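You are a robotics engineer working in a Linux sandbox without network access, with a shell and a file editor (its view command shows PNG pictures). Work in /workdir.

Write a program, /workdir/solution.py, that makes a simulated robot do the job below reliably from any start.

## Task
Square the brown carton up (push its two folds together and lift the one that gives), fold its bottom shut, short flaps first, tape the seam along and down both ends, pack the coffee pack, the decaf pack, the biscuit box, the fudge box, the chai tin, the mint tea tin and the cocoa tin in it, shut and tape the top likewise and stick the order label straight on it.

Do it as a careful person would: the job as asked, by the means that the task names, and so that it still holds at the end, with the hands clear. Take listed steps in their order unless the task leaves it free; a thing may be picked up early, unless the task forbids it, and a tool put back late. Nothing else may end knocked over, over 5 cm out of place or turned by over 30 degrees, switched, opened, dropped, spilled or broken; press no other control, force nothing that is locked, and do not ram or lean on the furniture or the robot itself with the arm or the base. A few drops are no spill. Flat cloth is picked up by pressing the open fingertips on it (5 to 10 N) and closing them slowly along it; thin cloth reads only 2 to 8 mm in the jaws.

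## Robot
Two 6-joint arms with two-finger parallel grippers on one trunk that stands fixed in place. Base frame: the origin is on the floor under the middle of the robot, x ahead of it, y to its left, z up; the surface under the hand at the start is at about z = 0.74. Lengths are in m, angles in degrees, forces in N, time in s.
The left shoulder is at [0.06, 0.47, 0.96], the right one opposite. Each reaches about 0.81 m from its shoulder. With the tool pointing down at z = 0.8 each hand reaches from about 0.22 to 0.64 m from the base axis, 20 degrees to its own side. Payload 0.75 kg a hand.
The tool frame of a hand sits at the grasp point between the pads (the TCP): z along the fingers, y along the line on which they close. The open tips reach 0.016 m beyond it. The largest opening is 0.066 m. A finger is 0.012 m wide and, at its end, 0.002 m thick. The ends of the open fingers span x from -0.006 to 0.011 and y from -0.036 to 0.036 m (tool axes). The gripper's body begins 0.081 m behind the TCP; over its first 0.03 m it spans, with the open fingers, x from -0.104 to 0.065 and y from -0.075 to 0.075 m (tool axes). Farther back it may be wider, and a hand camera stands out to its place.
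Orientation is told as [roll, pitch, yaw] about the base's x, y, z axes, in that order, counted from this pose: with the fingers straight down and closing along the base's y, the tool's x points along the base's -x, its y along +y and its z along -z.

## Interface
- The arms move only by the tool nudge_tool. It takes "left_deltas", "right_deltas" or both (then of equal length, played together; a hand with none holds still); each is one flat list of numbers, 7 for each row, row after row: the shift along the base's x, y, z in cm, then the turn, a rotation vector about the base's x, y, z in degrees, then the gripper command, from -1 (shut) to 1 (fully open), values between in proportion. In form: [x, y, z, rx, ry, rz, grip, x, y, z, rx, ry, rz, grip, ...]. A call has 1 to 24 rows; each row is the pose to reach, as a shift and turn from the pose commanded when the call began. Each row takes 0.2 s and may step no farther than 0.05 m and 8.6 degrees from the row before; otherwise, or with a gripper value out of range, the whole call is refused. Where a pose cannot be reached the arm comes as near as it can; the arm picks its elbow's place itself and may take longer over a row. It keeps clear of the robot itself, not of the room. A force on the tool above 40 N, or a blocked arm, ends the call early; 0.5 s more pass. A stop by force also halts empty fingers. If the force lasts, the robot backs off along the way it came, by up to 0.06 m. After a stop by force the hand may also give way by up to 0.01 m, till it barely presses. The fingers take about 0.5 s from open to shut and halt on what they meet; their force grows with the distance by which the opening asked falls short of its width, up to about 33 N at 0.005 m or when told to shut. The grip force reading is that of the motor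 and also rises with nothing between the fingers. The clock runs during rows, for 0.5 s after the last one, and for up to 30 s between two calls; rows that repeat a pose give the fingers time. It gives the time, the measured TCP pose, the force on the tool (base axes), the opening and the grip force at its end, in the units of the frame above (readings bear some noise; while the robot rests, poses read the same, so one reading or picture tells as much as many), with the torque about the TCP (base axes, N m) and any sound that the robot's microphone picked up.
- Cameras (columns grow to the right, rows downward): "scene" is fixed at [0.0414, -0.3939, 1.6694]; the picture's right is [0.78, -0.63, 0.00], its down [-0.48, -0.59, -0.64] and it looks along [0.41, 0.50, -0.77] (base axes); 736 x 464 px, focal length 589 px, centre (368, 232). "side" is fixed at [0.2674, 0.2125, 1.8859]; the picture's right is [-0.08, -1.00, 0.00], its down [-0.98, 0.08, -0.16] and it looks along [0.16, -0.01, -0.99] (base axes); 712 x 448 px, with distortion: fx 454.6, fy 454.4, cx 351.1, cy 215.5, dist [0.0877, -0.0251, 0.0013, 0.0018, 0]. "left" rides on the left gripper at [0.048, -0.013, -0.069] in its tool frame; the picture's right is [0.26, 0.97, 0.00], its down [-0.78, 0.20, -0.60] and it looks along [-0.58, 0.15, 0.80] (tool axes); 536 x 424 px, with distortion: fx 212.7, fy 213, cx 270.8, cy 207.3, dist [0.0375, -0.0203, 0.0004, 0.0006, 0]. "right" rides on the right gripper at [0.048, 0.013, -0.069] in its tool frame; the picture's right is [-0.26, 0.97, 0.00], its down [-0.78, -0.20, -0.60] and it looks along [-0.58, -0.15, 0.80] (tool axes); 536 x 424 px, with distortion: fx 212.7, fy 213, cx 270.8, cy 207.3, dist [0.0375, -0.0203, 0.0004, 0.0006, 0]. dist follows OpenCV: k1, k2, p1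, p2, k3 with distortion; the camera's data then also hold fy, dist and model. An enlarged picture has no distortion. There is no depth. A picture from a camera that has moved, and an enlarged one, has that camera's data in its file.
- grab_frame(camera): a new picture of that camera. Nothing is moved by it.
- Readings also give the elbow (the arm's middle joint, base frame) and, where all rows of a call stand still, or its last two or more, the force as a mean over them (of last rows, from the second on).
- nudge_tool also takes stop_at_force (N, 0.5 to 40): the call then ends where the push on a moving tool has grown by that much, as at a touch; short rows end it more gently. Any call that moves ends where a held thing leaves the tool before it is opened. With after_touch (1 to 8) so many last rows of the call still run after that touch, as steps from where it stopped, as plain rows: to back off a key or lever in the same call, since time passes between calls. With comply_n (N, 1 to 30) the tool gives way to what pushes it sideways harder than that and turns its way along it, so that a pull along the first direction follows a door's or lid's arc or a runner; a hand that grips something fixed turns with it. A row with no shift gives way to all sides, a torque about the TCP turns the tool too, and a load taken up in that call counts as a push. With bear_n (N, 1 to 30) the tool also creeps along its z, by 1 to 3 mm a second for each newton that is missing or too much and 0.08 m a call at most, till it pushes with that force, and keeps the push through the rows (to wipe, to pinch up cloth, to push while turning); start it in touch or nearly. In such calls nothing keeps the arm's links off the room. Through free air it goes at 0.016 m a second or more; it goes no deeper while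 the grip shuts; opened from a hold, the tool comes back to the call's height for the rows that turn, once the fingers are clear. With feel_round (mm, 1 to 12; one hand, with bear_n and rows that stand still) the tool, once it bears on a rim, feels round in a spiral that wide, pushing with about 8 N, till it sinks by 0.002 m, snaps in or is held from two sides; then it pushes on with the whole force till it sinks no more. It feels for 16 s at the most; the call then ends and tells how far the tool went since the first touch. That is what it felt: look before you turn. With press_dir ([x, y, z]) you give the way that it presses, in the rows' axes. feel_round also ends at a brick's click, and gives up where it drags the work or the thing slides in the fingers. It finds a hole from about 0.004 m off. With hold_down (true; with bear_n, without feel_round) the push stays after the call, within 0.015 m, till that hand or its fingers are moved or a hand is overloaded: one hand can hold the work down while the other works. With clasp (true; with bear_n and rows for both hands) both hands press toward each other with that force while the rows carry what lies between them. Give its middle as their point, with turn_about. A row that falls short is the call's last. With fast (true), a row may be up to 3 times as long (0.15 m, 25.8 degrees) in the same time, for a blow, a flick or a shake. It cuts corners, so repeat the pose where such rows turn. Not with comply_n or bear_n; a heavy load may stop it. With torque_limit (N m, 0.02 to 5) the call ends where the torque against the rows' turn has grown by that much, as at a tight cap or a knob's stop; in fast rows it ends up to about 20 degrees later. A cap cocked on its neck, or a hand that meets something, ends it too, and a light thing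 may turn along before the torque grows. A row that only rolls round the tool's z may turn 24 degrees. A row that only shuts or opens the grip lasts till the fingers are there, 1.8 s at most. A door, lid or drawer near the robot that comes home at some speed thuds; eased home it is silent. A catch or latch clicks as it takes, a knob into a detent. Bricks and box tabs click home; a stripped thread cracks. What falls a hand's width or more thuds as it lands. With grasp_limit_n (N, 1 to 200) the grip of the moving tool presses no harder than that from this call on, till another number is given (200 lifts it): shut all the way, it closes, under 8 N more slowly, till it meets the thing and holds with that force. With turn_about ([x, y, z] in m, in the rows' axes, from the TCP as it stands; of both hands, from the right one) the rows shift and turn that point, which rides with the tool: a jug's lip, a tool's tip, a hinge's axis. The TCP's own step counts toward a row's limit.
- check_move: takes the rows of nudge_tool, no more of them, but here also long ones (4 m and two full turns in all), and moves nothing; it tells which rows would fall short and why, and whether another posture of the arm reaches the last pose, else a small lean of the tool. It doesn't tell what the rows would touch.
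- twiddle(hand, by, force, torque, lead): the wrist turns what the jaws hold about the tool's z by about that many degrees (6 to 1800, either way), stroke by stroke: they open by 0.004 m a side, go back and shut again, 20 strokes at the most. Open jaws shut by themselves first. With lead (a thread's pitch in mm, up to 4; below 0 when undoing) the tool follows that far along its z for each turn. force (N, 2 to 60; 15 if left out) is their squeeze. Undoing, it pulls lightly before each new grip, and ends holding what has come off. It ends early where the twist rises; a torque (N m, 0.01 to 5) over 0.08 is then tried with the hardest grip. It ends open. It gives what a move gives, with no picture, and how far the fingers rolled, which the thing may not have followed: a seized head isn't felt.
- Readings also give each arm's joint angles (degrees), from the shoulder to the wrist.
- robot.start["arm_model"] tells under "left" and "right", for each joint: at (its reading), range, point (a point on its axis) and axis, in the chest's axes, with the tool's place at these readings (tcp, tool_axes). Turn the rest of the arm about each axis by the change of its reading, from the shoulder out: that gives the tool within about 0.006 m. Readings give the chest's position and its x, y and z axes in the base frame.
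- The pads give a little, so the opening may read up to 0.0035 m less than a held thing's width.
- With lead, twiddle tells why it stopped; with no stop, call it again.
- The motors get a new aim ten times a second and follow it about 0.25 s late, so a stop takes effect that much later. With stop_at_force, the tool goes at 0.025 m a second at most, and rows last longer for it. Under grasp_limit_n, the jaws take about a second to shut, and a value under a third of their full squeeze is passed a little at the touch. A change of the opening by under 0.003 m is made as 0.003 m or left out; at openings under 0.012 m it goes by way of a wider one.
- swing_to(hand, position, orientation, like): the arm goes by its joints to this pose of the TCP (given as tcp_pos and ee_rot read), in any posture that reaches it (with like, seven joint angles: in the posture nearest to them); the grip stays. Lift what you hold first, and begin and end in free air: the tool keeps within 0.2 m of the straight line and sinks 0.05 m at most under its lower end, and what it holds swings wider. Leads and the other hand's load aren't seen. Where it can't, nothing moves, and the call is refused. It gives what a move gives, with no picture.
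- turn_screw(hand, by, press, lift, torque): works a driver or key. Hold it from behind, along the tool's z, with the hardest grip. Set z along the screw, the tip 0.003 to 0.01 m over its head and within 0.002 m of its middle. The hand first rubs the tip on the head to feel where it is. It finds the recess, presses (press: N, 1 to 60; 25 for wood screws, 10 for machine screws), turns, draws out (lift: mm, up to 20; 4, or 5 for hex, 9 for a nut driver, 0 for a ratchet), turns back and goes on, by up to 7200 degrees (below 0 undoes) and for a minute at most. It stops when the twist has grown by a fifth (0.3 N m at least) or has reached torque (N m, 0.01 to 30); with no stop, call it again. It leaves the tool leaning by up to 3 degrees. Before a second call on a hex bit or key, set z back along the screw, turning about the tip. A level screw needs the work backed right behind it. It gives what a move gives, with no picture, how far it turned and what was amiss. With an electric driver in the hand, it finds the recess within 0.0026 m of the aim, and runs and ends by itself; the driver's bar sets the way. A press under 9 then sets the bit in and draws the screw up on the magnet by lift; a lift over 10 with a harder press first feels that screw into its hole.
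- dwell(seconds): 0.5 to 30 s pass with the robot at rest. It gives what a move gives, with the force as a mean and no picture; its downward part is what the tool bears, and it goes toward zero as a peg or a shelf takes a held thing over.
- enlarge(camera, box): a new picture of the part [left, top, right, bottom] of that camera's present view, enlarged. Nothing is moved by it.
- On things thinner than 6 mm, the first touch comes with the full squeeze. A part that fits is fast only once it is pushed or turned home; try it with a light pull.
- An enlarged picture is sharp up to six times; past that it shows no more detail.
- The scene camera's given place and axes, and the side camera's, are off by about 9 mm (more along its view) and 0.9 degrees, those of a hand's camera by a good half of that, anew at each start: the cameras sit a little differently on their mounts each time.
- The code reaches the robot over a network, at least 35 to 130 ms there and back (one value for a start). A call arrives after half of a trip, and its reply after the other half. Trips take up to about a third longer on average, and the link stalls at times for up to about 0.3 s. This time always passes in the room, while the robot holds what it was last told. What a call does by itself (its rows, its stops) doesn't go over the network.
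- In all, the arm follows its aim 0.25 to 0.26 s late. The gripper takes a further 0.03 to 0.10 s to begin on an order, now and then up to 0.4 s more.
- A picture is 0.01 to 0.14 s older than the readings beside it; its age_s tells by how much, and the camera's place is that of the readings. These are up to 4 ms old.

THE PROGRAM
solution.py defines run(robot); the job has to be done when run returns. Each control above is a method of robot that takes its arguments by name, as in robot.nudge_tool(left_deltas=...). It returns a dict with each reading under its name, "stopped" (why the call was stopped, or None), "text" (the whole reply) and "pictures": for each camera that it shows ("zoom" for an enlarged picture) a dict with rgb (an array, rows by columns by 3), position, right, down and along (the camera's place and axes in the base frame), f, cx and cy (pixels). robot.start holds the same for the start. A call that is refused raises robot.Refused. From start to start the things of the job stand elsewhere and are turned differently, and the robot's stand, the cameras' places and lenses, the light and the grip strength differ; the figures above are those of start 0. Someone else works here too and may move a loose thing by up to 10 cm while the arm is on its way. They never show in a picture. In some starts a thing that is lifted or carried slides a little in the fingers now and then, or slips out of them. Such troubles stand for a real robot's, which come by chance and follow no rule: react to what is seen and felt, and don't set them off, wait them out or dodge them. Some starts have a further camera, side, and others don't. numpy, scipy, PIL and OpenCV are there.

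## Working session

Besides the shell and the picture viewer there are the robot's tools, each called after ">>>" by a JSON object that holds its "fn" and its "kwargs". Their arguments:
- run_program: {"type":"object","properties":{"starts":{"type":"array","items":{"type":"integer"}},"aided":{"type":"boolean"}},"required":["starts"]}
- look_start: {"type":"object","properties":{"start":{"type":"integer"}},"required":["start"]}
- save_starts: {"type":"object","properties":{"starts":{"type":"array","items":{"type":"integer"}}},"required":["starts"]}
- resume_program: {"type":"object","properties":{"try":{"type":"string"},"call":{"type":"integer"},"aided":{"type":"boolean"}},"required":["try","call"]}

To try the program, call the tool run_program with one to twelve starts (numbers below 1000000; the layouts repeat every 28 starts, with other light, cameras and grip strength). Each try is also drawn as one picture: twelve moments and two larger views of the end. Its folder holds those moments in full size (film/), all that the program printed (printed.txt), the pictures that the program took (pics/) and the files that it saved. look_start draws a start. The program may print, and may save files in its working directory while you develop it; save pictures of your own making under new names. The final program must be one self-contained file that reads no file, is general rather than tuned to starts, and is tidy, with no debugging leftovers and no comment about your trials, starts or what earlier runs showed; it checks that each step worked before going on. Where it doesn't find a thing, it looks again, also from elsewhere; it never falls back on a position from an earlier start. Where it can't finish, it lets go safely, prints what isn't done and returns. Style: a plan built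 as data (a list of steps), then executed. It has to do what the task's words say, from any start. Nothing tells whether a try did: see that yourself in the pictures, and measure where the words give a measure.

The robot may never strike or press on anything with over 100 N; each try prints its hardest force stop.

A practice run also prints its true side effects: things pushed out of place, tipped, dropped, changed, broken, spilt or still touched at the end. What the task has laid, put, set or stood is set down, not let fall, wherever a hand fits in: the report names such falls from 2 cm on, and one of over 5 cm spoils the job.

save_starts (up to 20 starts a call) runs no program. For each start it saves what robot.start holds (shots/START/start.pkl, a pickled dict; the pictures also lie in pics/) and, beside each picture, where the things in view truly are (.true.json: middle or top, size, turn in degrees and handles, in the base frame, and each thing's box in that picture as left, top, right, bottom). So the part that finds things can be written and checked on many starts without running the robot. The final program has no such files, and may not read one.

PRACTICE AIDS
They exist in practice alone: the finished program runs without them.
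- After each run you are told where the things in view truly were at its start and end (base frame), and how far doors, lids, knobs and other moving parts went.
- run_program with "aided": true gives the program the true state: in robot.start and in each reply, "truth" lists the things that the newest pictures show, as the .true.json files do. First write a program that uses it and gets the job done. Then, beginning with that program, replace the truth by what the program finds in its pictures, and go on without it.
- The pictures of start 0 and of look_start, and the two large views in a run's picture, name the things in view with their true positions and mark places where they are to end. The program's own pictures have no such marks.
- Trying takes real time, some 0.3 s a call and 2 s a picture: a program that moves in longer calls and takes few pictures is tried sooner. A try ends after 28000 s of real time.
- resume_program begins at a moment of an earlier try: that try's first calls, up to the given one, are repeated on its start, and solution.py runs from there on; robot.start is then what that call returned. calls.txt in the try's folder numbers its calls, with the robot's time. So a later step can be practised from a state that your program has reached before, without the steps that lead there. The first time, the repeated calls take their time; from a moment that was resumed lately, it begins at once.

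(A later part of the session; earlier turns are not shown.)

```bash
cd /workdir; sed -n 1,150p src/see.py; grep -n "^def \|^class " src/see.py | sed -n 12,60p
```

```text
# ---------------------------------------------------------------- pictures

TABLE = 0.74


class View:
    """A picture with the camera that took it."""

    def __init__(self, data, arm=None):
        self.rgb = np.ascontiguousarray(data["rgb"])
        R = np.column_stack([data["right"], data["down"], data["along"]])
        self.pose = self.told = Pose(data["position"], Rotation.from_matrix(R).as_matrix())
        self.K = np.array([[data["f"], 0, data["cx"]], [0, data.get("fy", data["f"]), data["cy"]], [0, 0, 1.0]])
        self.dist = np.array(data.get("dist", np.zeros(5)), float)
        self.size = np.array(self.rgb.shape[1::-1])
        self.clear = np.ones(self.rgb.shape[:2], bool)
        self.arm, self.masks = arm, {}
        if arm:
            self.joints = arm.joints
            self.in_hand = arm.told.inv() @ self.told
            self.tool = arm.chain(arm.joints)[2].inv() @ arm.told
            self.place()

    def place(self):
        """Puts a hand camera where the arm's calibration says it was."""
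        arm = self.arm
        self.pose = arm.chain(self.joints + arm.offsets)[2] @ self.tool @ arm.lens @ self.in_hand

    def grey(self):
        """Samples of the table's colour."""
        grid = np.array([[x, y, TABLE] for x in np.arange(0.3, 0.62, 0.01) for y in np.arange(-0.6, 0.6, 0.01)])
        rgb = self.at(self.rgb, self.project(grid[self.sees(grid)])).astype(float)
        return rgb[(rgb.min(1) > 0.75 * rgb.max(1)) & (rgb.max(1) > 45)]

    def balance(self, grey):
        """Scales the colours so that the table is 1 in each."""
        self.light = cv2.GaussianBlur((self.rgb / grey).astype(np.float32), (0, 0), 0.7)
        self.hsv = cv2.cvtColor(self.light, cv2.COLOR_RGB2HSV)

    def at(self, picture, pixels):
        px = np.clip(pixels.astype(int), 0, self.size - 1)
        return picture[px[:, 1], px[:, 0]]

    def sees(self, points, margin=2):
        c, px = self.pose.inv() @ points, self.project(points)
        ahead = c[:, 2] > 0.55 * np.hypot(c[:, 0], c[:, 1]) + 0.01
        return ahead & np.all((px > margin) & (px < self.size - margin), 1) & self.at(self.clear, px)

    def project(self, points):
        c = self.pose.inv() @ np.atleast_2d(points)
        depth = np.maximum(c[:, 2], 1e-3)
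        x, y = c[:, 0] / depth, c[:, 1] / depth
        k1, k2, p1, p2, k3 = self.dist
        r2 = np.minimum(x * x + y * y, 3.0)
        g = 1 + r2 * (k1 + r2 * (k2 + r2 * k3))
        u = x * g + 2 * p1 * x * y + p2 * (r2 + 2 * x * x)
        v = y * g + 2 * p2 * x * y + p1 * (r2 + 2 * y * y)
        return np.column_stack([u * self.K[0, 0] + self.K[0, 2], v * self.K[1, 1] + self.K[1, 2]])

    def sights(self, pixels):
        """The directions of pixels, in the camera's axes."""
        if not len(pixels):
            return np.zeros((0, 3))
        n = cv2.undistortPoints(np.asarray(pixels, float).reshape(-1, 1, 2), self.K, self.dist).reshape(-1, 2)
        return units(np.column_stack([n, np.ones(len(n))]))


def units(v):
    return v / np.linalg.norm(v, axis=-1, keepdims=True)


class Colour:
    """A hue with the saturation and brightness (the table's is 1) that go with it."""

    def __init__(self, hue, spread, saturation, brightness=(0.15, 9.0), tint=None):
        self.hue, self.spread, self.saturation, self.brightness = hue, spread, saturation, brightness
        rgb = cv2.cvtColor(np.float32([[[hue, 1, 1]]]), cv2.COLOR_HSV2RGB)[0, 0]
        self.tint = np.float32(unit(rgb - rgb.mean()) if tint is None else tint)

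    def mask(self, view, pale=False):
        """Where a picture shows it; a pale face, seen aslant, counts only if that is asked for."""
        least = min(self.saturation[0], 0.33) if pale else self.saturation[0]
        if (self, least) not in view.masks:
            h, s, v = cv2.split(view.hsv)
            view.masks[self, least] = ((np.abs(wrap(h - self.hue)) <= self.spread) & (s >= least) & (s <= self.saturation[1])
                                       & (v >= self.brightness[0]) & (v <= self.brightness[1]))
        return view.masks[self, least]


CARD = Colour(32, 11, (0.24, 0.66))
VIVID = Colour(0, 180, (0.35, 1))
ROLL = Colour(31, 11, (0.33, 1))
RED = Colour(3, 11, (0.36, 1))
BLACK = Colour(0, 180, (0, 0.4), (0, 0.55), tint=-np.ones(3) / 6)
DARK = Colour(0, 180, (0, 0.4), (0, 0.4))
WHITE = Colour(0, 180, (0, 0.25), (1.15, 9), tint=np.ones(3) / 6)

# ---------------------------------------------------------------- shapes


def block(size, at=(0, 0, 0), rounded=0.0):
    """The corners of a block that stands on the point given."""
    signs = np.array([[a, b, c] for a in (-1, 1) for b in (-1, 1) for c in (-1, 1)])
    cuts = 0.586 * rounded * (1 - np.eye(3)) if rounded else np.zeros((1, 3))
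    return np.vstack([signs * (np.array(size) / 2 - cut) for cut in cuts]) + at + Z * size[2] / 2


def drum(radius, height, at):
    return np.array([heading(a) * radius + Z * z for a in range(0, 360, 15) for z in (0, height)]) + at


def edges_of(points):
    """The edges of a convex body: for each, its two ends and the normals of its two faces."""
    hull = ConvexHull(points)
    normal = hull.equations[:, :3]
    return np.array([[*points[np.delete(corners, k)], normal[i], normal[j]]
                     for i, corners in enumerate(hull.simplices) for k, j in enumerate(hull.neighbors[i])
                     if i < j and normal[i] @ normal[j] < 0.999])


def border(a, b, face, outward):
    """The free edge of a thin sheet."""
    return [a, b, face, unit(0.05 * outward - face)]


class Thing:
    """A rigid thing of coloured parts, [(colour, edges), ...].

    It is searched for by blocks, [(colour, size, foot), ...], and kept clear of by its bulk, (size, foot);
    in a hand, by balls that cover it.
    """

    def __init__(self, name, parts, blocks, period=180, bulk=None):
        self.name, self.parts, self.blocks, self.period = name, parts, blocks, period
        self.size, self.foot = map(np.array, bulk or blocks[0][1:])
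        self.state = self.pose = None
        self.pieces, self.on_table, self.has_fallen = [self], True, False
        self.weight, self.centre, self.contact = 0.8, Z * self.size[2] / 2, np.zeros(3)
        self.balls = np.array([[*self.centre + x * (self.size[0] - self.size[1]) * X, 0.03] for x in (-0.5, 0, 0.5)])

    def arrange(self, state):
        """Stands it on the table at (x, y, yaw), or as much higher as a fourth number says."""
        self.state = np.array(state, float)
        self.pose = Pose(vec(*state[:2], TABLE + sum(state[3:])), rot(Z, state[2]))

    def tip(self):
        """Lays a packet or a tin on its side, or back on its bottom."""
        (colour, edges), (length, width, height) = self.parts[0], self.size
        self.size, self.centre, self.period = vec(length, height, width), Z * width / 2, 90 if length == height else 180
        self.parts = [(colour, edges[..., [0, 2, 1]] + np.outer([1, 1, 0, 0], [0, -height / 2, width / 2]))]
177:def goods():
187:def flat_carton():
197:class Gun(Thing):
223:def order_label(height=0.075):
239:class Carton:
300:def solve(misses, x, sigma, soft, rounds=4, likely=None):
314:def trace(view, thing, reach, covered=None):
357:def off_edge(view, thing, traced):
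364:def paint(views, colour, heights, cells):
378:def search(views, thing, area, avoid=(), cell=0.004):
404:def refine(views, thing, sigma=(0.05, 0.05, 10)):
424:def climb(score, state, sigma):
436:def match(views, carton, sigma, lookalikes):
462:def taped_share(views, top, line):
```

```bash
cd /workdir; sed -n 231,468p src/see.py; ls runs/210_start116/ runs/210_start116/pics | head -40 | tr '\n' ' '
```

```text
LENGTH, WIDTH, FLAP, BOARD = 0.24, 0.17, 0.086, 0.0035
SPANS, HINGES = vec(WIDTH, LENGTH, WIDTH, LENGTH), vec(0.047, 0.051, 0.047, 0.051)  # of the walls toward +x, +y, -x and -y
PANELS = np.column_stack([np.r_[SPANS + 2 * BOARD, SPANS - 0.006, SPANS - 0.006], np.full(12, BOARD), np.r_[2 * HINGES, np.full(8, FLAP)]])
SEAM = np.array([[x, 0, BOARD / 2] for x in np.linspace(-0.11, 0.11, 23)])
FLAT = 2  # the angle between the walls of the flat carton
SHEAR, LOWER, UPPER, SHORT, LONG = 3, [4, 5, 6, 7], [8, 9, 10, 11], [8, 10], [9, 11]  # places in the carton's state


class Carton:
    """Four walls and eight flaps; its x runs along the long walls, its z along the tube.

    Its state holds x, y, yaw, the angle between the walls and how far each flap is folded in. Lying, it is
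    placed by the wall that it lies on, else by its middle. A flap has the same number as a piece and in the state.
    """

    name = "carton"

    def __init__(self):
        self.pieces = [Thing("panel", [(CARD, edges_of(block(size)))], [(CARD, size, (0, 0, 0))]) for size in PANELS]
        self.state = self.pose = None
        self.lying = self.on_table = True

    def arrange(self, state):
        self.state = np.array(state, float)
        facing, across = heading(90 - state[SHEAR]), heading(180 - state[SHEAR])
        outward = np.tile([facing, Y, -facing, -Y], (3, 1))
        middles = np.tile([X * LENGTH, across * WIDTH, -X * LENGTH, -across * WIDTH], (3, 1)) / 2 + outward * BOARD / 2
        folds = np.radians(np.r_[np.zeros(4), state[4:]])[:, None]
        up = np.repeat([Z, -Z, Z], 4, 0) * np.cos(folds) - outward * np.sin(folds)
        along = np.cross(Z, outward)
        R = rot(Z, state[2]) @ (np.column_stack([Y, Z, X]) if self.lying else np.eye(3))
        axes = R @ np.stack([along, np.cross(up, along), up], 2)
        feet = (middles + np.r_[-HINGES, -HINGES, HINGES][:, None] * Z) @ R.T
        corners = feet[:, None] + (np.array([[-0.5, 0, 0], [0.5, 0, 0], [0.5, 0, 1], [-0.5, 0, 1]]) * PANELS[:, None]) @ axes.transpose(0, 2, 1)
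        lowest = (corners[..., 2].min(1) - np.abs(axes[:, 2, 1]) * BOARD / 2).min()
        self.pose = Pose(vec(*(state[:2] - self.lying * (R @ middles[3])[:2]), TABLE - lowest), R)
        self.corners = corners + self.pose.p
        for piece, foot, own in zip(self.pieces, feet, axes):
            piece.pose = Pose(self.pose.p + foot, own)

    def expect(self, places, values):
        state = self.state.copy()
        state[places] = values
        self.arrange(state)

    @property
    def ground(self):
        """The frame on the table by which it is placed."""
        return Pose(vec(*self.state[:2], TABLE), rot(Z, self.state[2]))

    @property
    def top(self):
        """The frame in the middle between the upper long flaps' hinges."""
        return self.pose @ Pose(Z * HINGES[1])

    def bulk(self):
        return [block for piece in self.pieces for block in piece.bulk()] if self.on_table else []

    def shadow(self, view, shrink=1):
        """Where a picture, made so many times smaller, should show it."""
        mask = np.zeros(view.size[::-1] // shrink, np.uint8)
        for corners in view.project(self.corners.reshape(-1, 3)).reshape(-1, 4, 2):
            cv2.fillConvexPoly(mask, np.int32(16 * np.clip(corners / shrink - 0.5, -1500, 1500)), 1, shift=4)
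        return mask > 0


# ---------------------------------------------------------------- fitting


def solve(misses, x, sigma, soft, rounds=4, likely=None):
    """Makes the misses small, paying little heed to those well over `soft`; x keeps within about sigma of what is likely."""
    likely, x = x if likely is None else likely, np.array(x, float)
    for _ in range(rounds):
        r = misses(x)
        J = np.column_stack([(misses(x + 1e-3 * step) - r) / 1e-3 for step in np.diag(sigma)])
        weight = 0.25 / (soft ** 2 + r ** 2)
        step = np.linalg.solve(J.T @ (J * weight[:, None]) + np.eye(len(x)), -J.T @ (weight * r) - (x - likely) / sigma)
        x += step * sigma
        if np.abs(step).max() < 0.003:
            break
    return x, misses(x)


def trace(view, thing, reach, covered=None):
    """Finds a thing's outline within so many pixels of where it should be, but where other pieces cover the background.

    Gives rows of (sight, edge's start, edge's end), and for how many it looked.
    """
    found, sought = [np.zeros((0, 3, 3))], 0
    eye = thing.pose.inv() @ view.pose.p
    for colour, edges in thing.parts:
        a, b, one, other = edges.transpose(1, 0, 2)
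        rim = np.sum(one * (eye - a), 1) * np.sum(other * (eye - a), 1) < 0
        a, b, out = a[rim], b[rim], (one + other)[rim]
        across = units(np.cross(a - eye, b - eye))
        flip = (np.sum(across * out, 1) < 0)[:, None]
        a, b, across = np.where(flip, b, a), np.where(flip, a, b), np.where(flip, -across, across)
        length = view.K[0, 0] * np.linalg.norm(units(a - eye) - units(b - eye), axis=1)
        count = np.where(length < 3, 0, np.ceil(np.sqrt(length / 2))).astype(int)
        if not count.sum():
            continue
        which = np.repeat(np.arange(len(a)), count)
        points = a[which] + (b - a)[which] * np.concatenate([(np.arange(n) + 1) / (n + 1) for n in count])[:, None]
        px = view.project(thing.pose @ points)
        normal = units(view.project(thing.pose @ (points + 1e-4 * across[which])) - px + 1e-9)
        open_to_view = view.sees(thing.pose @ points, 5) & view.at(view.clear, px + 3 * normal)
        if covered is not None:
            open_to_view &= ~(view.at(covered, px + 2.5 * normal) | view.at(covered, px + 6 * normal))
        steps = np.arange(-reach - 3, reach + 3.1, 0.5)
        line = np.float32(px[:, None] + steps[:, None] * normal[:, None] - 0.5)
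        tint = cv2.remap(view.light, line[..., 0], line[..., 1], cv2.INTER_LINEAR) @ colour.tint
        fall = np.minimum(tint[:, 3:-9], tint[:, 1:-11] + 0.05) - np.maximum(tint[:, 9:-3], tint[:, 12:])
        best, rows = 6 + np.argmax(fall * (1 - 0.2 * np.abs(steps[6:-6]) / reach), 1), np.arange(len(px))
        near = tint[rows[:, None], best[:, None] + np.arange(-4, 5)]
        slope = np.maximum(-np.diff(near, axis=1), 0) ** 2 + 1e-12
        px = px + normal * (steps[best] + slope @ np.arange(-1.75, 1.8, 0.5) / slope.sum(1))[:, None]
        own = colour.mask(view, pale=True)
        open_to_view &= view.at(view.clear, px + 3 * normal)
        if colour is not BLACK:
            open_to_view &= ~view.at(DARK.mask(view), px + 3 * normal)
        ok = open_to_view & (fall[rows, best - 6] > 0.045) & (view.at(own, px - 1.5 * normal) | view.at(own, px - 2.5 * normal))
        found.append(np.stack([view.sights(px[ok]), a[which][ok], b[which][ok]], 1))
        sought += open_to_view.sum()
    return np.concatenate(found), sought


def off_edge(view, thing, traced):
    """By how many pixels traced points lie outside the thing's edges."""
    eye = thing.pose.inv() @ view.pose
    across = units(np.cross(traced[:, 1] - eye.p, traced[:, 2] - eye.p))
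    return view.K[0, 0] * np.sum(across * (traced[:, 0] @ eye.R.T), 1)


def paint(views, colour, heights, cells):
    """For places on the table: 1 where the views agree on a body of this colour between two heights, -1 where on none."""
    votes, weights = 0.0, 0.1
    for view in views:
        mask = cv2.morphologyEx(colour.mask(view).astype(np.uint8), cv2.MORPH_CLOSE, np.ones((5, 5))) > 0
        levels = [np.column_stack([cells, np.full(len(cells), TABLE + z)]) for z in heights]
        seen = np.array([view.sees(points) for points in levels])
        filled = np.all(~seen | [view.at(mask, view.project(points)) for points in levels], 0)
        steep = np.maximum(units(view.pose.p - levels[0])[:, 2], 0) ** 2
        weight = steep * np.where(filled, seen.mean(0), 1.0)
        votes, weights = votes + weight * (2.0 * filled - 1), weights + weight
    return votes / weights


def search(views, thing, area, avoid=(), cell=0.004):
    """The likeliest place (x, y, yaw) of a thing within an area (two corners), and how well it fits, from 0 to 1."""
    reach = max(norm(np.abs(foot[:2]) + np.array(size[:2]) / 2) for _, size, foot in thing.blocks) + 0.015
    half = math.ceil(reach / cell)
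    xs, ys = (np.arange(low - half * cell, high + half * cell, cell) for low, high in zip(*area))
    cells = np.stack(np.meshgrid(xs, ys, indexing="ij"), -1)
    maps = [np.float32(paint(views, colour, (foot[2] + 0.25 * size[2], foot[2] + size[2]), cells.reshape(-1, 2))).reshape(cells.shape[:2])
            for colour, size, foot in thing.blocks]
    free = np.ones(cells.shape[:2], bool)
    for at, radius in avoid:
        free &= np.linalg.norm(cells - at[:2], axis=-1) > radius
    local = np.stack(np.meshgrid(*[np.arange(-half, half + 1) * cell] * 2, indexing="ij"), -1)
    best = (None, -np.inf)
    for yaw in np.arange(-thing.period / 2, thing.period / 2, min(15.0, 0.6 / reach)):
        fit = 0.0
        for (_, size, foot), painted in zip(thing.blocks, maps):
            beyond = (np.abs(local @ rot(Z, yaw)[:2, :2] - foot[:2]) - np.array(size[:2]) / 2).max(-1)
            core, ring = (beyond < 0) & (beyond > -0.03), (beyond > 0.002) & (beyond < 0.012)
            fit = fit + cv2.filter2D(painted, -1, np.float32(core / core.sum() - ring / ring.sum()), borderType=cv2.BORDER_CONSTANT)
        fit = np.where(free, fit / 2 / len(maps), -1)[half:-half, half:-half]
        i, j = np.unravel_index(np.argmax(fit), fit.shape)
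        if fit[i, j] > best[1]:
            best = (vec(*cells[i + half, j + half], yaw), float(fit[i, j]))
    return best


def refine(views, thing, sigma=(0.05, 0.05, 10)):
    """Fits a thing's state, where sigma lets it vary, to its outline; gives the share of the outline in view that fits."""
    sigma, state = np.array(sigma, float), thing.state.copy()
    free = sigma > 0
    likely = state[free]
    for reach, soft in ((9, 3.0), (5, 1.2), (3, 0.6)):
        shadows = [thing.shadow(view) for view in views]
        traces = [(view, piece, *trace(view, piece, reach, covered)) for view, covered in zip(views, shadows) for piece in thing.pieces]
        if sum(len(t[2]) for t in traces) < 8:
            return 0.0

        def misses(x):
            state[free] = x
            thing.arrange(state)
            return np.concatenate([off_edge(*t[:3]) for t in traces if len(t[2])])
        left = solve(misses, state[free], sigma[free], soft, likely=likely)[1]
    rim = max(2, 0.5 / norm(views[0].pose.p - thing.pose.p))  # from close by, a rounded edge shows pale
    return float(np.sum((left > -rim) & (left < 2)) / (sum(t[3] for t in traces) + 3))


def climb(score, state, sigma):
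    """Steps a state, by ever smaller shares of sigma, to where the score is greatest."""
    best = score(state)
    for size in (1, 0.5, 0.25, 0.12):
        before = -np.inf
        while best > before:
            before = best
            for step in size * np.diag(sigma)[sigma > 0]:
                best, state = max([(best, state)] + [(score(trial), trial) for trial in (state + step, state - step)], key=lambda t: t[0])
    return state


def match(views, carton, sigma, lookalikes):
    """Lays the carton over the card that the views show, from afar; gives the share of it in view that shows as card.

    What lies within the points of a lookalike doesn't count.
    """
    likely, maps = carton.state, []
    for view in views:
        card = CARD.mask(view)
        shown = np.float32(np.where(card, 1, -1) * (view.clear & (card | ~(BLACK.mask(view) | VIVID.mask(view)))))
        for points in lookalikes:
            if view.sees(points).any():
                cv2.fillConvexPoly(shown, cv2.convexHull(np.int32(np.clip(view.project(points), -1500, 1500))), 0)
        area = (4 * norm(view.pose.p - carton.pose.p) / view.K[0, 0]) ** 2
        maps.append(area * cv2.resize(shown, tuple(view.size // 4), interpolation=cv2.INTER_AREA))
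    under = lambda: np.concatenate([shown[carton.shadow(view, 4)] for view, shown in zip(views, maps)])

    def score(state):
        carton.arrange(state)
        return under().sum() - np.repeat([2e-4, 5e-4], [4, 8]) @ (np.abs(state - likely) / np.maximum(sigma, 1e-9))
    state = climb(score, likely, sigma * (np.arange(12) < 3))
    for flap in LONG + SHORT if sigma[UPPER].any() else []:
        state = max((np.where(np.arange(12) == flap, fold, state) for fold in (state[flap], 0, 30, 60, 90)), key=score)
    carton.arrange(climb(score, state, sigma))
    return float(np.maximum(under(), 0).sum() / (np.abs(under()).sum() + 1e-4))


def taped_share(views, top, line):
    """The share of some points in the top's frame that show tape: it is redder than the card on both sides."""
    def redness(view, side):
        rgb = np.mean([view.at(view.light, view.project(top @ (np.array(line) + y * Y))) for y in side + np.linspace(-0.008, 0.008, 5)], 0)
        return np.log((rgb[:, 0] + 0.01) / (rgb[:, 1] + 0.01))
    shown = [view.sees(top @ line) & (redness(view, 0) > np.maximum(redness(view, 0.048), redness(view, -0.048)) + 0.055) for view in views]
    return float(np.mean(np.any(shown, 0)))
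runs/210_start116/: calls.txt film film.png log.txt pics printed.txt s0078.png s0193.png s0307.png s0421.png s0535.png solution.py v0078_fail.pkl v0091_watch.pkl v0193_fail.pkl v0207_watch.pkl v0307_fail.pkl v0320_watch.pkl v0421_fail.pkl v0434_watch.pkl v0535_fail.pkl  runs/210_start116/pics: 000_left.json 000_left.png 000_right.json 000_right.png 000_scene.json 000_scene.png 000_side.json 000_side.png 002_left.json 002_left.png 003_right.json 003_right.png 006_left.json 006_left.png 007_right.json 007_right.png 
```

```bash
cd /workdir; wc -l src/*.py; cat build.sh; cat src/core.py
```

```text
    85 src/calib.py
   254 src/core.py
   212 src/dev.py
   380 src/fold.py
   226 src/job.py
   103 src/label.py
    22 src/opts.py
   277 src/pack.py
    92 src/plan.py
   232 src/rig.py
   468 src/see.py
   240 src/tape.py
  2591 total
#!/bin/bash
# build.sh [final] : concatenates the sources into solution.py
cd /workdir; F="core see calib rig job fold tape pack label plan"; [ "$1" != final ] && F="$F dev opts"
for f in $F; do [ -f src/$f.py ] && { cat src/$f.py; echo; echo; }; done | sed -e :a -e '/^\n*$/{$d;N;ba' -e '}' > solution.py; python3 -m py_compile solution.py
"""Squares up, shuts, tapes, packs and labels a carton with two arms, by what the hands' cameras show.

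From the bottom up: geometry, a model of the soft arms, finding things in pictures, calibration, moving,
the job's steps with their checks, and at the end the PLAN that lists them and `run`, which carries it out.
"""
import math
import re
from functools import partial
from itertools import product
import numpy as np
import cv2
from scipy.spatial.transform import Rotation
from scipy.spatial import ConvexHull

# ---------------------------------------------------------------- geometry

X, Y, Z = np.eye(3)
DOWN = np.diag([-1.0, 1.0, -1.0])


def vec(*a):
    return np.array(a, float)


def unit(v):
    v = np.asarray(v, float)
    return v / np.linalg.norm(v)


def norm(v):
    return float(np.linalg.norm(v))


def from_turn(v):
    """The rotation of a rotation vector in degrees."""
    return cv2.Rodrigues(np.radians(v))[0]


def rot(axis, deg):
    return from_turn(unit(axis) * deg)


def turn_of(R):
    """The rotation vector of a rotation, in degrees."""
    return np.degrees(Rotation.from_matrix(R).as_rotvec())


def heading(deg):
    return vec(math.cos(math.radians(deg)), math.sin(math.radians(deg)), 0.0)


def wrap(deg, period=360.0):
    return (deg + period / 2) % period - period / 2


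class Pose:
    """A rigid transform: a point and three axes (the columns of R)."""

    def __init__(self, p=(0, 0, 0), R=None):
        self.p = np.array(p, float)
        self.R = np.eye(3) if R is None else np.array(R, float)

    def __matmul__(self, other):
        if isinstance(other, Pose):
            return Pose(self.p + self.R @ other.p, self.R @ other.R)
        return np.asarray(other, float) @ self.R.T + self.p

    def inv(self):
        return Pose(-self.R.T @ self.p, self.R.T)

    def shifted(self, d):
        return Pose(self.p + d, self.R)

    def back(self, distance):
        return self.shifted(-distance * self.R[:, 2])

    def turned(self, axis, deg, about=None):
        about = self.p if about is None else about
        Q = rot(axis, deg)
        return Pose(about + Q @ (self.p - about), Q @ self.R)

    def toward(self, other, t):
        return Pose(self.p + t * (other.p - self.p), from_turn(t * turn_of(other.R @ self.R.T)) @ self.R)

    def gap(self, other):
        return norm(other.p - self.p), norm(turn_of(other.R @ self.R.T))

    def is_near(self, other, distance, angle):
        return bool(np.all(np.array(self.gap(other)) < (distance, angle)))


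def tool_axes(along, closing):
    """Tool axes with the fingers along one direction, closing as near as can be along another."""
    z = unit(along)
    y = unit(closing - z * np.dot(closing, z))
    return np.column_stack([np.cross(y, z), y, z])


def lean(tilt, toward):
    """A direction tilted from straight down toward a heading."""
    return heading(toward) * math.sin(math.radians(tilt)) - Z * math.cos(math.radians(tilt))


def fingertip(point, axes, off=0.0):
    """The tool pose that has a fingertip, so far off the middle along the closing line, at a point."""
    return Pose(point - axes @ vec(0.0025, off, 0.016), axes)


def jaws(width):
    """The gripper command for an opening."""
    return float(np.clip(width / 0.033 - 1, -1, 1))


# ---------------------------------------------------------------- arms

UPPER_ARM, UPPER_BEND, FOREARM, HAND = 0.3059, 11.31, 0.300, 0.200
JOINT_DRAG = vec(0.13, 0.62, 0.40, 0.28, 0.18, 0.22)  # degrees by which friction holds each joint back
JOINT_STIFFNESS = vec(1.25, 5.5, 4.8, 1.0, 2.1, 0.8)  # N m for each degree
MOST_GIVE = 7.0  # degrees; a joint that lags more counts as blocked
# the corners of the hand's rail, its two cameras and its motor, in tool axes
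HAND_HULL = np.array([[x, y, z] for x in (-0.02, 0.02) for y in (-0.075, -0.04, 0.04, 0.075) for z in (-0.081, -0.111)]
                     + [[0.065, y, z] for y in (-0.025, 0.025) for z in (-0.06, -0.095)]
                     + [[x, y, z] for x in (-0.104, -0.065) for y in (-0.025, 0.025) for z in (-0.095, -0.145)]
                     + [[x, y, z] for x in (-0.035, 0.035) for y in (-0.035, 0.035) for z in (-0.14, -0.19, -0.235)])
# balls (x, y, z, radius) that cover one finger, counted from its pad, and the rest of the hand, in tool axes
FINGER_BALLS = np.array([[0.0025, 0.001, 0.011, 0.006], [0.002, 0.006, -0.012, 0.010], [0, 0.011, -0.036, 0.014], [0, 0.015, -0.06, 0.019]])
HAND_BALLS = np.array([[0, y, -0.098, 0.026] for y in (-0.055, -0.02, 0.02, 0.055)]
                      + [[0.045, 0, -0.078, 0.028], [-0.082, 0, -0.12, 0.035], [-0.045, 0, -0.11, 0.02],
                         [0, 0, -0.14, 0.042], [0, 0, -0.19, 0.045], [0, 0, -0.22, 0.048]])
BEAM_FRONT, BEAM_TOP, SHOULDER_RADIUS = 0.174, 0.85, 0.095  # the beam that carries the arms, and their feet on it
JOINT_RANGE = np.array([[-175, 175], [-104, 70], [2, 178], [-175, 175], [-105, 126], [-175, 175]], float)


class Arm:
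    """One arm: its kinematics, its last reading and the pose that it is told to hold."""

    def __init__(self, name, start):
        self.name = name
        self.side = 1.0 if name == "left" else -1.0
        self.shoulder = np.array(start["arm_model"][name]["point"][1]) + start["chest position"]
        self.offsets, self.lens = np.zeros(6), Pose()
        self.grey = self.clear = self.tips = None
        self.read(start)
        self.aim, self.sent = self.pose, self.told
        self.sag, self.sense, self.load = np.zeros(6), np.zeros(6), np.zeros(3)
        self.grip = 1.0 if self.opening > 0.06 else -1.0
        self.carry()

    def carry(self, thing=None, in_hand=None):
        """Notes what the hand holds and its pose in tool axes, and so its shape, its weight and the point that it pushes with."""
        self.holds, self.in_hand = thing, in_hand
        if thing:
            self.carried = np.column_stack([in_hand @ thing.balls[:, :3], thing.balls[:, 3]])
            self.weight, self.centre, self.contact = thing.weight, in_hand @ thing.centre, in_hand @ thing.contact
        else:
            self.carried, self.weight, self.centre, self.contact = np.zeros((0, 4)), 0.0, np.zeros(3), np.zeros(3)

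    def read(self, reply):
        get = lambda key: reply[self.name + "_" + key]
        self.told = Pose(get("tcp_pos"), Rotation.from_euler("xyz", get("ee_rot"), degrees=True).as_matrix() @ DOWN)
        self.joints = np.delete(np.array(get("joint angles"), float), 2)
        self.pose = self.correction(self.joints) @ self.told
        self.force = np.array(get("force"), float)
        self.torque = np.array(get("ft_torque"), float)
        self.opening = get("opening")

    def correction(self, q):
        """What the joints' offsets do to the tool's pose in this posture."""
        return self.chain(q + self.offsets)[2] @ self.chain(q)[2].inv()

    def posture(self, pose, near):
        """The joint readings, nearest to the given ones, at which the tool truly has this pose."""
        q = min(self.postures(pose)[0], key=lambda q: np.abs(wrap(q - near)).sum())
        return q - self.offsets

    def give(self, q, force):
        """By how much the joints give way when the tool pushes with a force and bears what it carries."""
        if not (force.any() or self.weight):
            return np.zeros(6)
        work = lambda tool: (tool @ self.contact) @ force + (tool @ self.centre)[2] * self.weight
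        at = work(self.chain(q)[2])
        give = vec(*[work(self.chain(q + step)[2]) - at for step in np.degrees(1e-4) * np.eye(6)]) / 1e-4 / JOINT_STIFFNESS
        return give * MOST_GIVE / max(MOST_GIVE, np.abs(give).max())

    def order(self, pose, force, before):
        """The pose to command, so that the tool truly gets to this one and pushes there with a force, and its posture."""
        q = self.posture(pose, before)
        self.sense = np.clip(self.sense + wrap(q - before) / 0.1, -1, 1)
        lead = self.chain(q + JOINT_DRAG * self.sense + self.give(q, force))[2] @ self.chain(q + self.offsets)[2].inv()
        order = lead @ pose
        return Pose(order.p + self.sag[:3], from_turn(self.sag[3:]) @ order.R), q

    def learn_sag(self):
        """Takes what a free move fell short by as the arm's sag."""
        miss = np.r_[self.aim.p - self.pose.p, turn_of(self.aim.R @ self.pose.R.T)]
        most = vec(0.012, 0.012, 0.03, 6, 6, 6)
        self.sag = np.clip(self.sag + 0.8 * miss, -most, most)

    def felt(self):
        """The force on the point of contact, from the joints' torques less their friction and the weight carried."""
        q = self.joints + self.offsets
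        tool = self.chain(q)[2]
        moved = [self.chain(q + step)[2] for step in np.degrees(1e-4) * np.eye(6)]
        rates = lambda point: np.array([other @ point - tool @ point for other in moved]) / 1e-4
        spins = np.radians([turn_of(other.R @ tool.R.T) for other in moved]) / 1e-4
        friction = JOINT_DRAG * JOINT_STIFFNESS
        torques = rates(np.zeros(3)) @ self.force + spins @ self.torque + rates(self.centre)[:, 2] * self.weight + friction * self.sense
        trust = 1 / (friction * (1 - 0.7 * np.abs(self.sense)))
        return np.linalg.lstsq(np.vstack([rates(self.contact) * trust[:, None], np.eye(3) / 10]), np.r_[torques * trust, 0, 0, 0], rcond=None)[0]

    def slack(self, pose):
        """How many degrees (or thrice as many millimetres) the arm has to spare at this pose; below 0 it can't take it."""
        (q, _), span = self.postures(pose)
        q, hull = q - self.offsets, pose @ HAND_HULL
        beam = min(np.maximum(hull[:, 0] - BEAM_FRONT, hull[:, 2] - BEAM_TOP).min(),
                   np.maximum(np.hypot(*(hull - self.shoulder)[:, :2].T) - SHOULDER_RADIUS, hull[:, 2] - self.shoulder[2] - 0.04).min())
        return min((q - JOINT_RANGE[:, 0]).min(), (JOINT_RANGE[:, 1] - q).min(), q[4] - 8,
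                   (UPPER_ARM + FOREARM - 0.003 - span) / 0.003, beam / 0.003)

    def chain(self, q):
        """The elbow, the wrist and the tool pose at these joint angles."""
        base = rot(Z, -self.side * q[0])
        elbow = self.shoulder + base @ rot(Y, q[1] + UPPER_BEND) @ Z * UPPER_ARM
        fore = base @ rot(Y, q[1] + q[2])
        wrist = elbow + fore @ Z * FOREARM
        R = fore @ rot(Z, -self.side * q[3]) @ rot(Y, q[4]) @ rot(Z, -self.side * q[5])
        return elbow, wrist, Pose(wrist + R @ Z * HAND, R)

    def balls(self, q, opening, laden=True):
        """Balls that cover the arm at these joint angles, and what it carries."""
        elbow, wrist, tool = self.chain(q)
        finger = FINGER_BALLS + vec(0, opening / 2, 0, 0)
        hand = np.vstack([finger, finger * vec(1, -1, 1, 1), HAND_BALLS] + [self.carried] * laden)
        share = np.linspace(0.2, 1, 5)[:, None]
        links = np.vstack([self.shoulder + share * (elbow - self.shoulder), wrist + share * (elbow - wrist)])
        return np.vstack([tool @ hand[:, :3], links]), np.r_[hand[:, 3], np.full(len(links), 0.045)]

    def postures(self, pose):
        """The two sets of joint angles (elbow up) that give a tool pose, and how far the wrist is stretched out."""
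        w = pose.p - pose.R[:, 2] * HAND - self.shoulder
        span = norm(w)
        d = min(max(span, 0.05), UPPER_ARM + FOREARM - 1e-6)
        yaw = math.degrees(math.atan2(w[1], w[0]))
        lean = math.degrees(math.atan2(math.hypot(w[0], w[1]), w[2]))
        inner = math.degrees(math.acos((UPPER_ARM ** 2 + d * d - FOREARM ** 2) / (2 * UPPER_ARM * d)))
        bend = math.degrees(math.acos((d * d - UPPER_ARM ** 2 - FOREARM ** 2) / (2 * UPPER_ARM * FOREARM)))
        q1, q2 = lean - inner - UPPER_BEND, bend + UPPER_BEND
        M = (rot(Z, yaw) @ rot(Y, q1 + q2)).T @ pose.R
        b = math.degrees(math.acos(min(1.0, max(-1.0, M[2, 2]))))
        a = math.degrees(math.atan2(M[1, 2], M[0, 2]))
        c = math.degrees(math.atan2(M[2, 1], -M[2, 0]))
        s = -self.side
        return [vec(s * yaw, q1, q2, wrap(s * a), b, wrap(s * c)),
                vec(s * yaw, q1, q2, wrap(s * a + 180), -b, wrap(s * c + 180))], span
```

```bash
cd /workdir; cat src/job.py
```

```text
# ---------------------------------------------------------------- the job: looking

# pairs of places from which the two hands look round: x, y, z and turns about x, y, z from pointing down
SURVEY = [((0.36, 0.39, 0.91, -40, -5, 90), (0.51, -0.01, 0.95, 35, -30, 75)),
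          ((0.46, 0.13, 1.11, -50, -30, 90), (0.47, -0.44, 0.92, 35, 5, 90)),
          ((0.40, 0.12, 0.94, 15, -30, 60), (0.30, -0.41, 0.94, 25, -20, 90)),
          ((0.43, 0.22, 0.90, -50, 20, 0), (0.49, -0.41, 0.91, 45, -10, 0)),
          ((0.44, 0.16, 0.90, 0, -10, -90), (0.45, -0.25, 1.00, 45, -25, -90)),
          ((0.30, 0.24, 0.92, -20, -30, -90), (0.33, -0.36, 1.03, 0, -15, 0)),
          ((0.36, 0.32, 0.90, -40, -20, -15), (0.45, -0.03, 0.92, 40, 5, 30)),
          ((0.36, 0.35, 1.03, 0, -10, 0), (0.35, -0.02, 0.99, 5, -25, 30))]
# the table, the beam that carries the arms, and what stands at the table's back
ROOM = [(Pose((0.5, 0, TABLE - 0.1)), (1.2, 2.4, 0.2)), (Pose((0, 0, 0.7)), (0.3, 1.2, 0.28)), (Pose((0.86, 0.1, 0.87)), (0.2, 0.7, 0.26))]
UNSEEN = (Pose((0.5, 0, TABLE)), (0.6, 1.6, 0.16))  # what may stand on the table before it has been looked over
# places from which a hand looks at the carton (ahead of it, to the hand's side of it, height), each with others in its stead
OVER = ((-0.03, 0.14, 1.26), (-0.04, 0.16, 1.22), (-0.05, 0.18, 1.2), (-0.1, 0.24, 1.2))
BESIDE = ((-0.04, 0.3, 1.14), (-0.04, 0.3, 1.08), (-0.06, 0.24, 1.16), (-0.1, 0.36, 1.1), (0, 0.36, 1.05))
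AHEAD = ((0.12, 0.24, 1.14), (0.12, 0.24, 1.08), (0.1, 0.26, 1.04), (0.06, 0.3, 1.08), (0, 0.36, 1.05))
BEHIND = ((-0.18, 0.17, 1.18), (-0.16, 0.18, 1.14), (-0.14, 0.2, 1.1), (-0.14, 0.3, 1.1))
SPOT = vec(0.39, -0.05)  # where both hands reach all round the carton


class Eyes:
    """Keeps track of where the things are."""

    def __init__(self, robot):
        self.rig = Rig(robot, self.obstacles)
        self.arms = self.left, self.right = self.rig.arms
        self.carton, self.gun, self.label = Carton(), Gun(), order_label()
        self.goods = {item.name: item for item in goods()}
        self.things = [self.gun, self.label, *self.goods.values()]
        self.gun_home = self.held = self.holding = None
        self.attempt, self.extra, self.veer = 0, 0.0, np.zeros(3)

    def obstacles(self, *but):
        if self.carton.pose is None:
            return ROOM + [UNSEEN]
        return ROOM + [block for thing in [self.carton] + self.things if thing not in but for block in thing.bulk()]

    def lookalikes(self):
        """The outlines of the things on the table that may show in the colour of card."""
        return [thing.pose @ outline for thing, outline in
                [(self.gun, drum(0.062, 0.055, (0.036, 0.0085, 0))), (self.gun, block((0.09, 0.08, 0.055), (0.115, -0.025, 0)))]
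                + [(item, block(item.size + 0.008)) for item in self.goods.values()] if thing.pose and thing.on_table]

    def look_round(self):
        views = []
        for pair in SURVEY:
            poses = [Pose(p[:3], rot(X, p[3]) @ rot(Y, p[4]) @ rot(Z, p[5]) @ DOWN) for p in pair]
            self.rig.travel({arm: [pose, pose] for arm, pose in zip(self.arms, poses)}, grip=1)
            views += [self.rig.look(arm) for arm in self.arms]
        return views

    def survey(self):
        """Looks the table over, finds the things and learns the arms' and cameras' errors from them."""
        views, flat = self.look_round() + (self.look_over() if self.attempt else []), flat_carton()
        for arm in self.arms:
            study_hand(arm, [view for view in views if view.arm is arm])
        calibrate(self.arms, views, self.gun, flat, list(self.goods.values()))
        for arm in self.arms:
            arm.read(self.rig.reply)
            arm.aim = arm.pose
        for thing in [flat] + self.things:
            if thing.pose is None:
                self.pick_out(thing, views, BENCH)
        if flat.pose is None:
            raise Failed("the carton isn't found")
        flat.arrange(vec(*flat.state[:2], wrap(flat.state[2], 180)))
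        self.carton.arrange(np.r_[(flat.pose @ (Y * WIDTH / 2))[:2], flat.state[2], FLAT, np.zeros(8)])
        for thing in self.things:
            if thing.pose is None:
                self.find(thing)
        self.gun_home = self.gun.state

    def are_found(self):
        return self.gun_home is not None

    def pick_out(self, thing, views, area):
        """Searches an area for a thing, on its side too if it has fallen; leaves it where it was thought to be unless it is found."""
        known = thing.state, thing.pose
        others = [other for other in self.things if other is not thing and other.pose and other.on_table]
        avoid = [(other.pose @ other.foot, other.size[1] / 2 + 0.012) for other in others]
        if self.carton.pose and not self.carton.lying and thing in self.things:
            avoid += [(self.carton.pose @ (x * X), 0.1) for x in (-0.04, 0.04)]

        def best_fit():
            place, fit = search(views, thing, area, avoid)
            thing.arrange(place)
            return refine(views, thing) if fit > 0.45 else 0.0, (thing.state, thing.pose)

        fit, found = best_fit()
        if thing.has_fallen and fit < 0.75:
            thing.tip()
            if best_fit()[0] > max(fit + 0.05, 0.55):
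                return True
            thing.tip()
        thing.state, thing.pose = found if fit > 0.45 else known
        return fit > 0.45

    def confirm(self, thing, views):
        """Updates a thing's place from fresh pictures; false if they don't show it thereabouts."""
        known = thing.state
        if thing is self.carton:
            sigma = np.r_[0.02, 0.02, 6, np.zeros(9)]
            stays = match(views, thing, sigma, self.lookalikes()) > 0.8 and np.all(np.abs(thing.state - known) <= sigma * 0.7)
            thing.arrange(known)
            return stays
        if refine(views, thing) > 0.7:
            return True
        thing.arrange(known)
        return self.pick_out(thing, views, around(known, 0.13))

    def seek(self, thing):
        """Looks for a thing where it was, from several sides, and then all over the table; gives whether it is found."""
        if thing.pose:
            target = thing.pose @ (Z * thing.size[2])
            for arm in sorted(self.arms, key=lambda arm: norm(arm.shoulder - target)):
                for swing in (0, 50, -50):
                    toward = rot(Z, swing) @ unit((arm.shoulder - target) * vec(1, 1, 0))
                    pose = self.rig.vantage(arm, target, [target + out * toward + up * Z for out, up in ((0.08, 0.25), (0.18, 0.25), (0.2, 0.35))])
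                    if pose:
                        self.rig.travel({arm: [pose, pose]}, grip=1)
                        if self.pick_out(thing, [self.rig.look(arm)], around(thing.state, 0.15)):
                            return True
        return self.pick_out(thing, self.look_over(), BENCH)

    def find(self, thing):
        if thing is self.carton:
            self.watch()
        elif not self.seek(thing):
            raise Failed("the %s isn't found" % thing.name)

    def look_over(self):
        """Pictures of the whole table from high up."""
        views = []
        for arm in self.arms:
            for x, y in ((0.6, 0.05), (0.3, 0.05), (0.33, 0.5), (0.6, 0.45)):
                target = vec(x, y * arm.side, TABLE)
                pose = self.rig.vantage(arm, target, [vec(0.6 * x + 0.12, (0.5 * y + 0.17) * arm.side, z) for z in (1.16, 1.1, 1.2)])
                if pose:
                    self.rig.travel({arm: [pose, pose]}, grip=1)
                    views.append(self.rig.look(arm))
        return views

    def stand_back(self, *arms, eyes=BESIDE):
        """Takes hands to where they are out of the way and see the carton; gives those that get there."""
        target = self.carton.pose.p + 0.02 * Z
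        poses = {arm: self.rig.vantage(arm, target, [vec(target[0] + x, target[1] + y * arm.side, z) for x, y, z in eyes]) for arm in arms}
        paths = {arm: [pose, pose] for arm, pose in poses.items() if pose}
        if paths:
            self.rig.travel(paths, grip=1)
        return list(paths)

    def watch(self, *arms):
        """Looks at the carton and fits its place and its folds; gives the pictures."""
        carton, arms = self.carton, arms or self.arms
        look = lambda eyes: [self.rig.look(arm) for arm in self.stand_back(*arms, eyes=eyes)]
        known, over = carton.state, look(OVER)
        sigma = np.r_[0.04, 0.04, 12, 30 if carton.lying else 3, np.zeros(4), np.full(4, 0 if carton.lying else 20)]
        for eyes in (BESIDE, AHEAD, BEHIND):
            views = over + look(eyes)
            for turn in (0, 35, -35, 70, -70) if views else ():
                carton.arrange(known + turn * (np.arange(12) == 2))
                if match(views, carton, sigma, self.lookalikes()) > 0.85 and refine(views, carton, sigma / 4) > 0.55:
                    return views
            carton.arrange(known)
        raise Failed("the carton isn't as it should be")

    def stays(self, thing, paths):
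        """Takes open hands along {arm: [pose, ...]} as long as a look from each pose shows a thing where it was."""
        first = thing.pose
        for poses in zip(*paths.values()):
            self.rig.travel({arm: [pose] for arm, pose in zip(paths, poses)}, grip=1)
            self.rig.settle(*paths, within=0.003)
            for _ in range(3):
                last = thing.pose
                if not self.confirm(thing, [self.rig.look(arm) for arm in paths]):
                    self.find(thing)
                    return False
                if last.is_near(thing.pose, 0.004, 3):
                    break
            if not first.is_near(thing.pose, 0.015, 8):
                return False
        return True

    def approach(self, thing, plan):
        """Brings the hands to where they begin on a thing; `plan` gives their paths and whatever else it has chosen, which is handed on."""
        for _ in range(5):
            paths, choice = plan()
            if self.stays(thing, paths):
                return choice
        raise Failed("the %s doesn't stay put" % thing.name)

    def set_down(self, arm, pose, opening, speed=0.05):
        """Lowers what a hand holds onto what is to bear it, and opens the jaws so far."""
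        thing, arm.weight = arm.holds, 0.0
        self.rig.push(arm, pose, speed=speed, hold=1)
        thing.on_table = True
        arm.carry()
        self.rig.grip(arm, opening, hold=2)


def best_of(options, what):
    """The choice with the highest score among (score, choice); a score of None rules it out."""
    options = [option for option in options if option[0] is not None]
    if not options:
        raise Failed("there is no way to " + what)
    return max(options, key=lambda option: option[0])[1]


def ease(arm, poses, room=None, enough=10.0):
    """How much an arm has to spare at the tightest of some poses, up to enough; None if it can't take them all."""
    spare = enough
    for pose in poses:
        spare = min(spare, arm.slack(pose))
        if spare < 1:
            return None
    if np.abs(np.diff([arm.postures(pose)[0][0] for pose in poses], axis=0)).max(initial=0) > 140:
        return None
    if room:
        spare = min(spare, min(room(pose) for pose in poses) / 0.001 + 1)
    return spare if spare >= 1 else None


def less(score, cost):
    return None if score is None else score - cost
```

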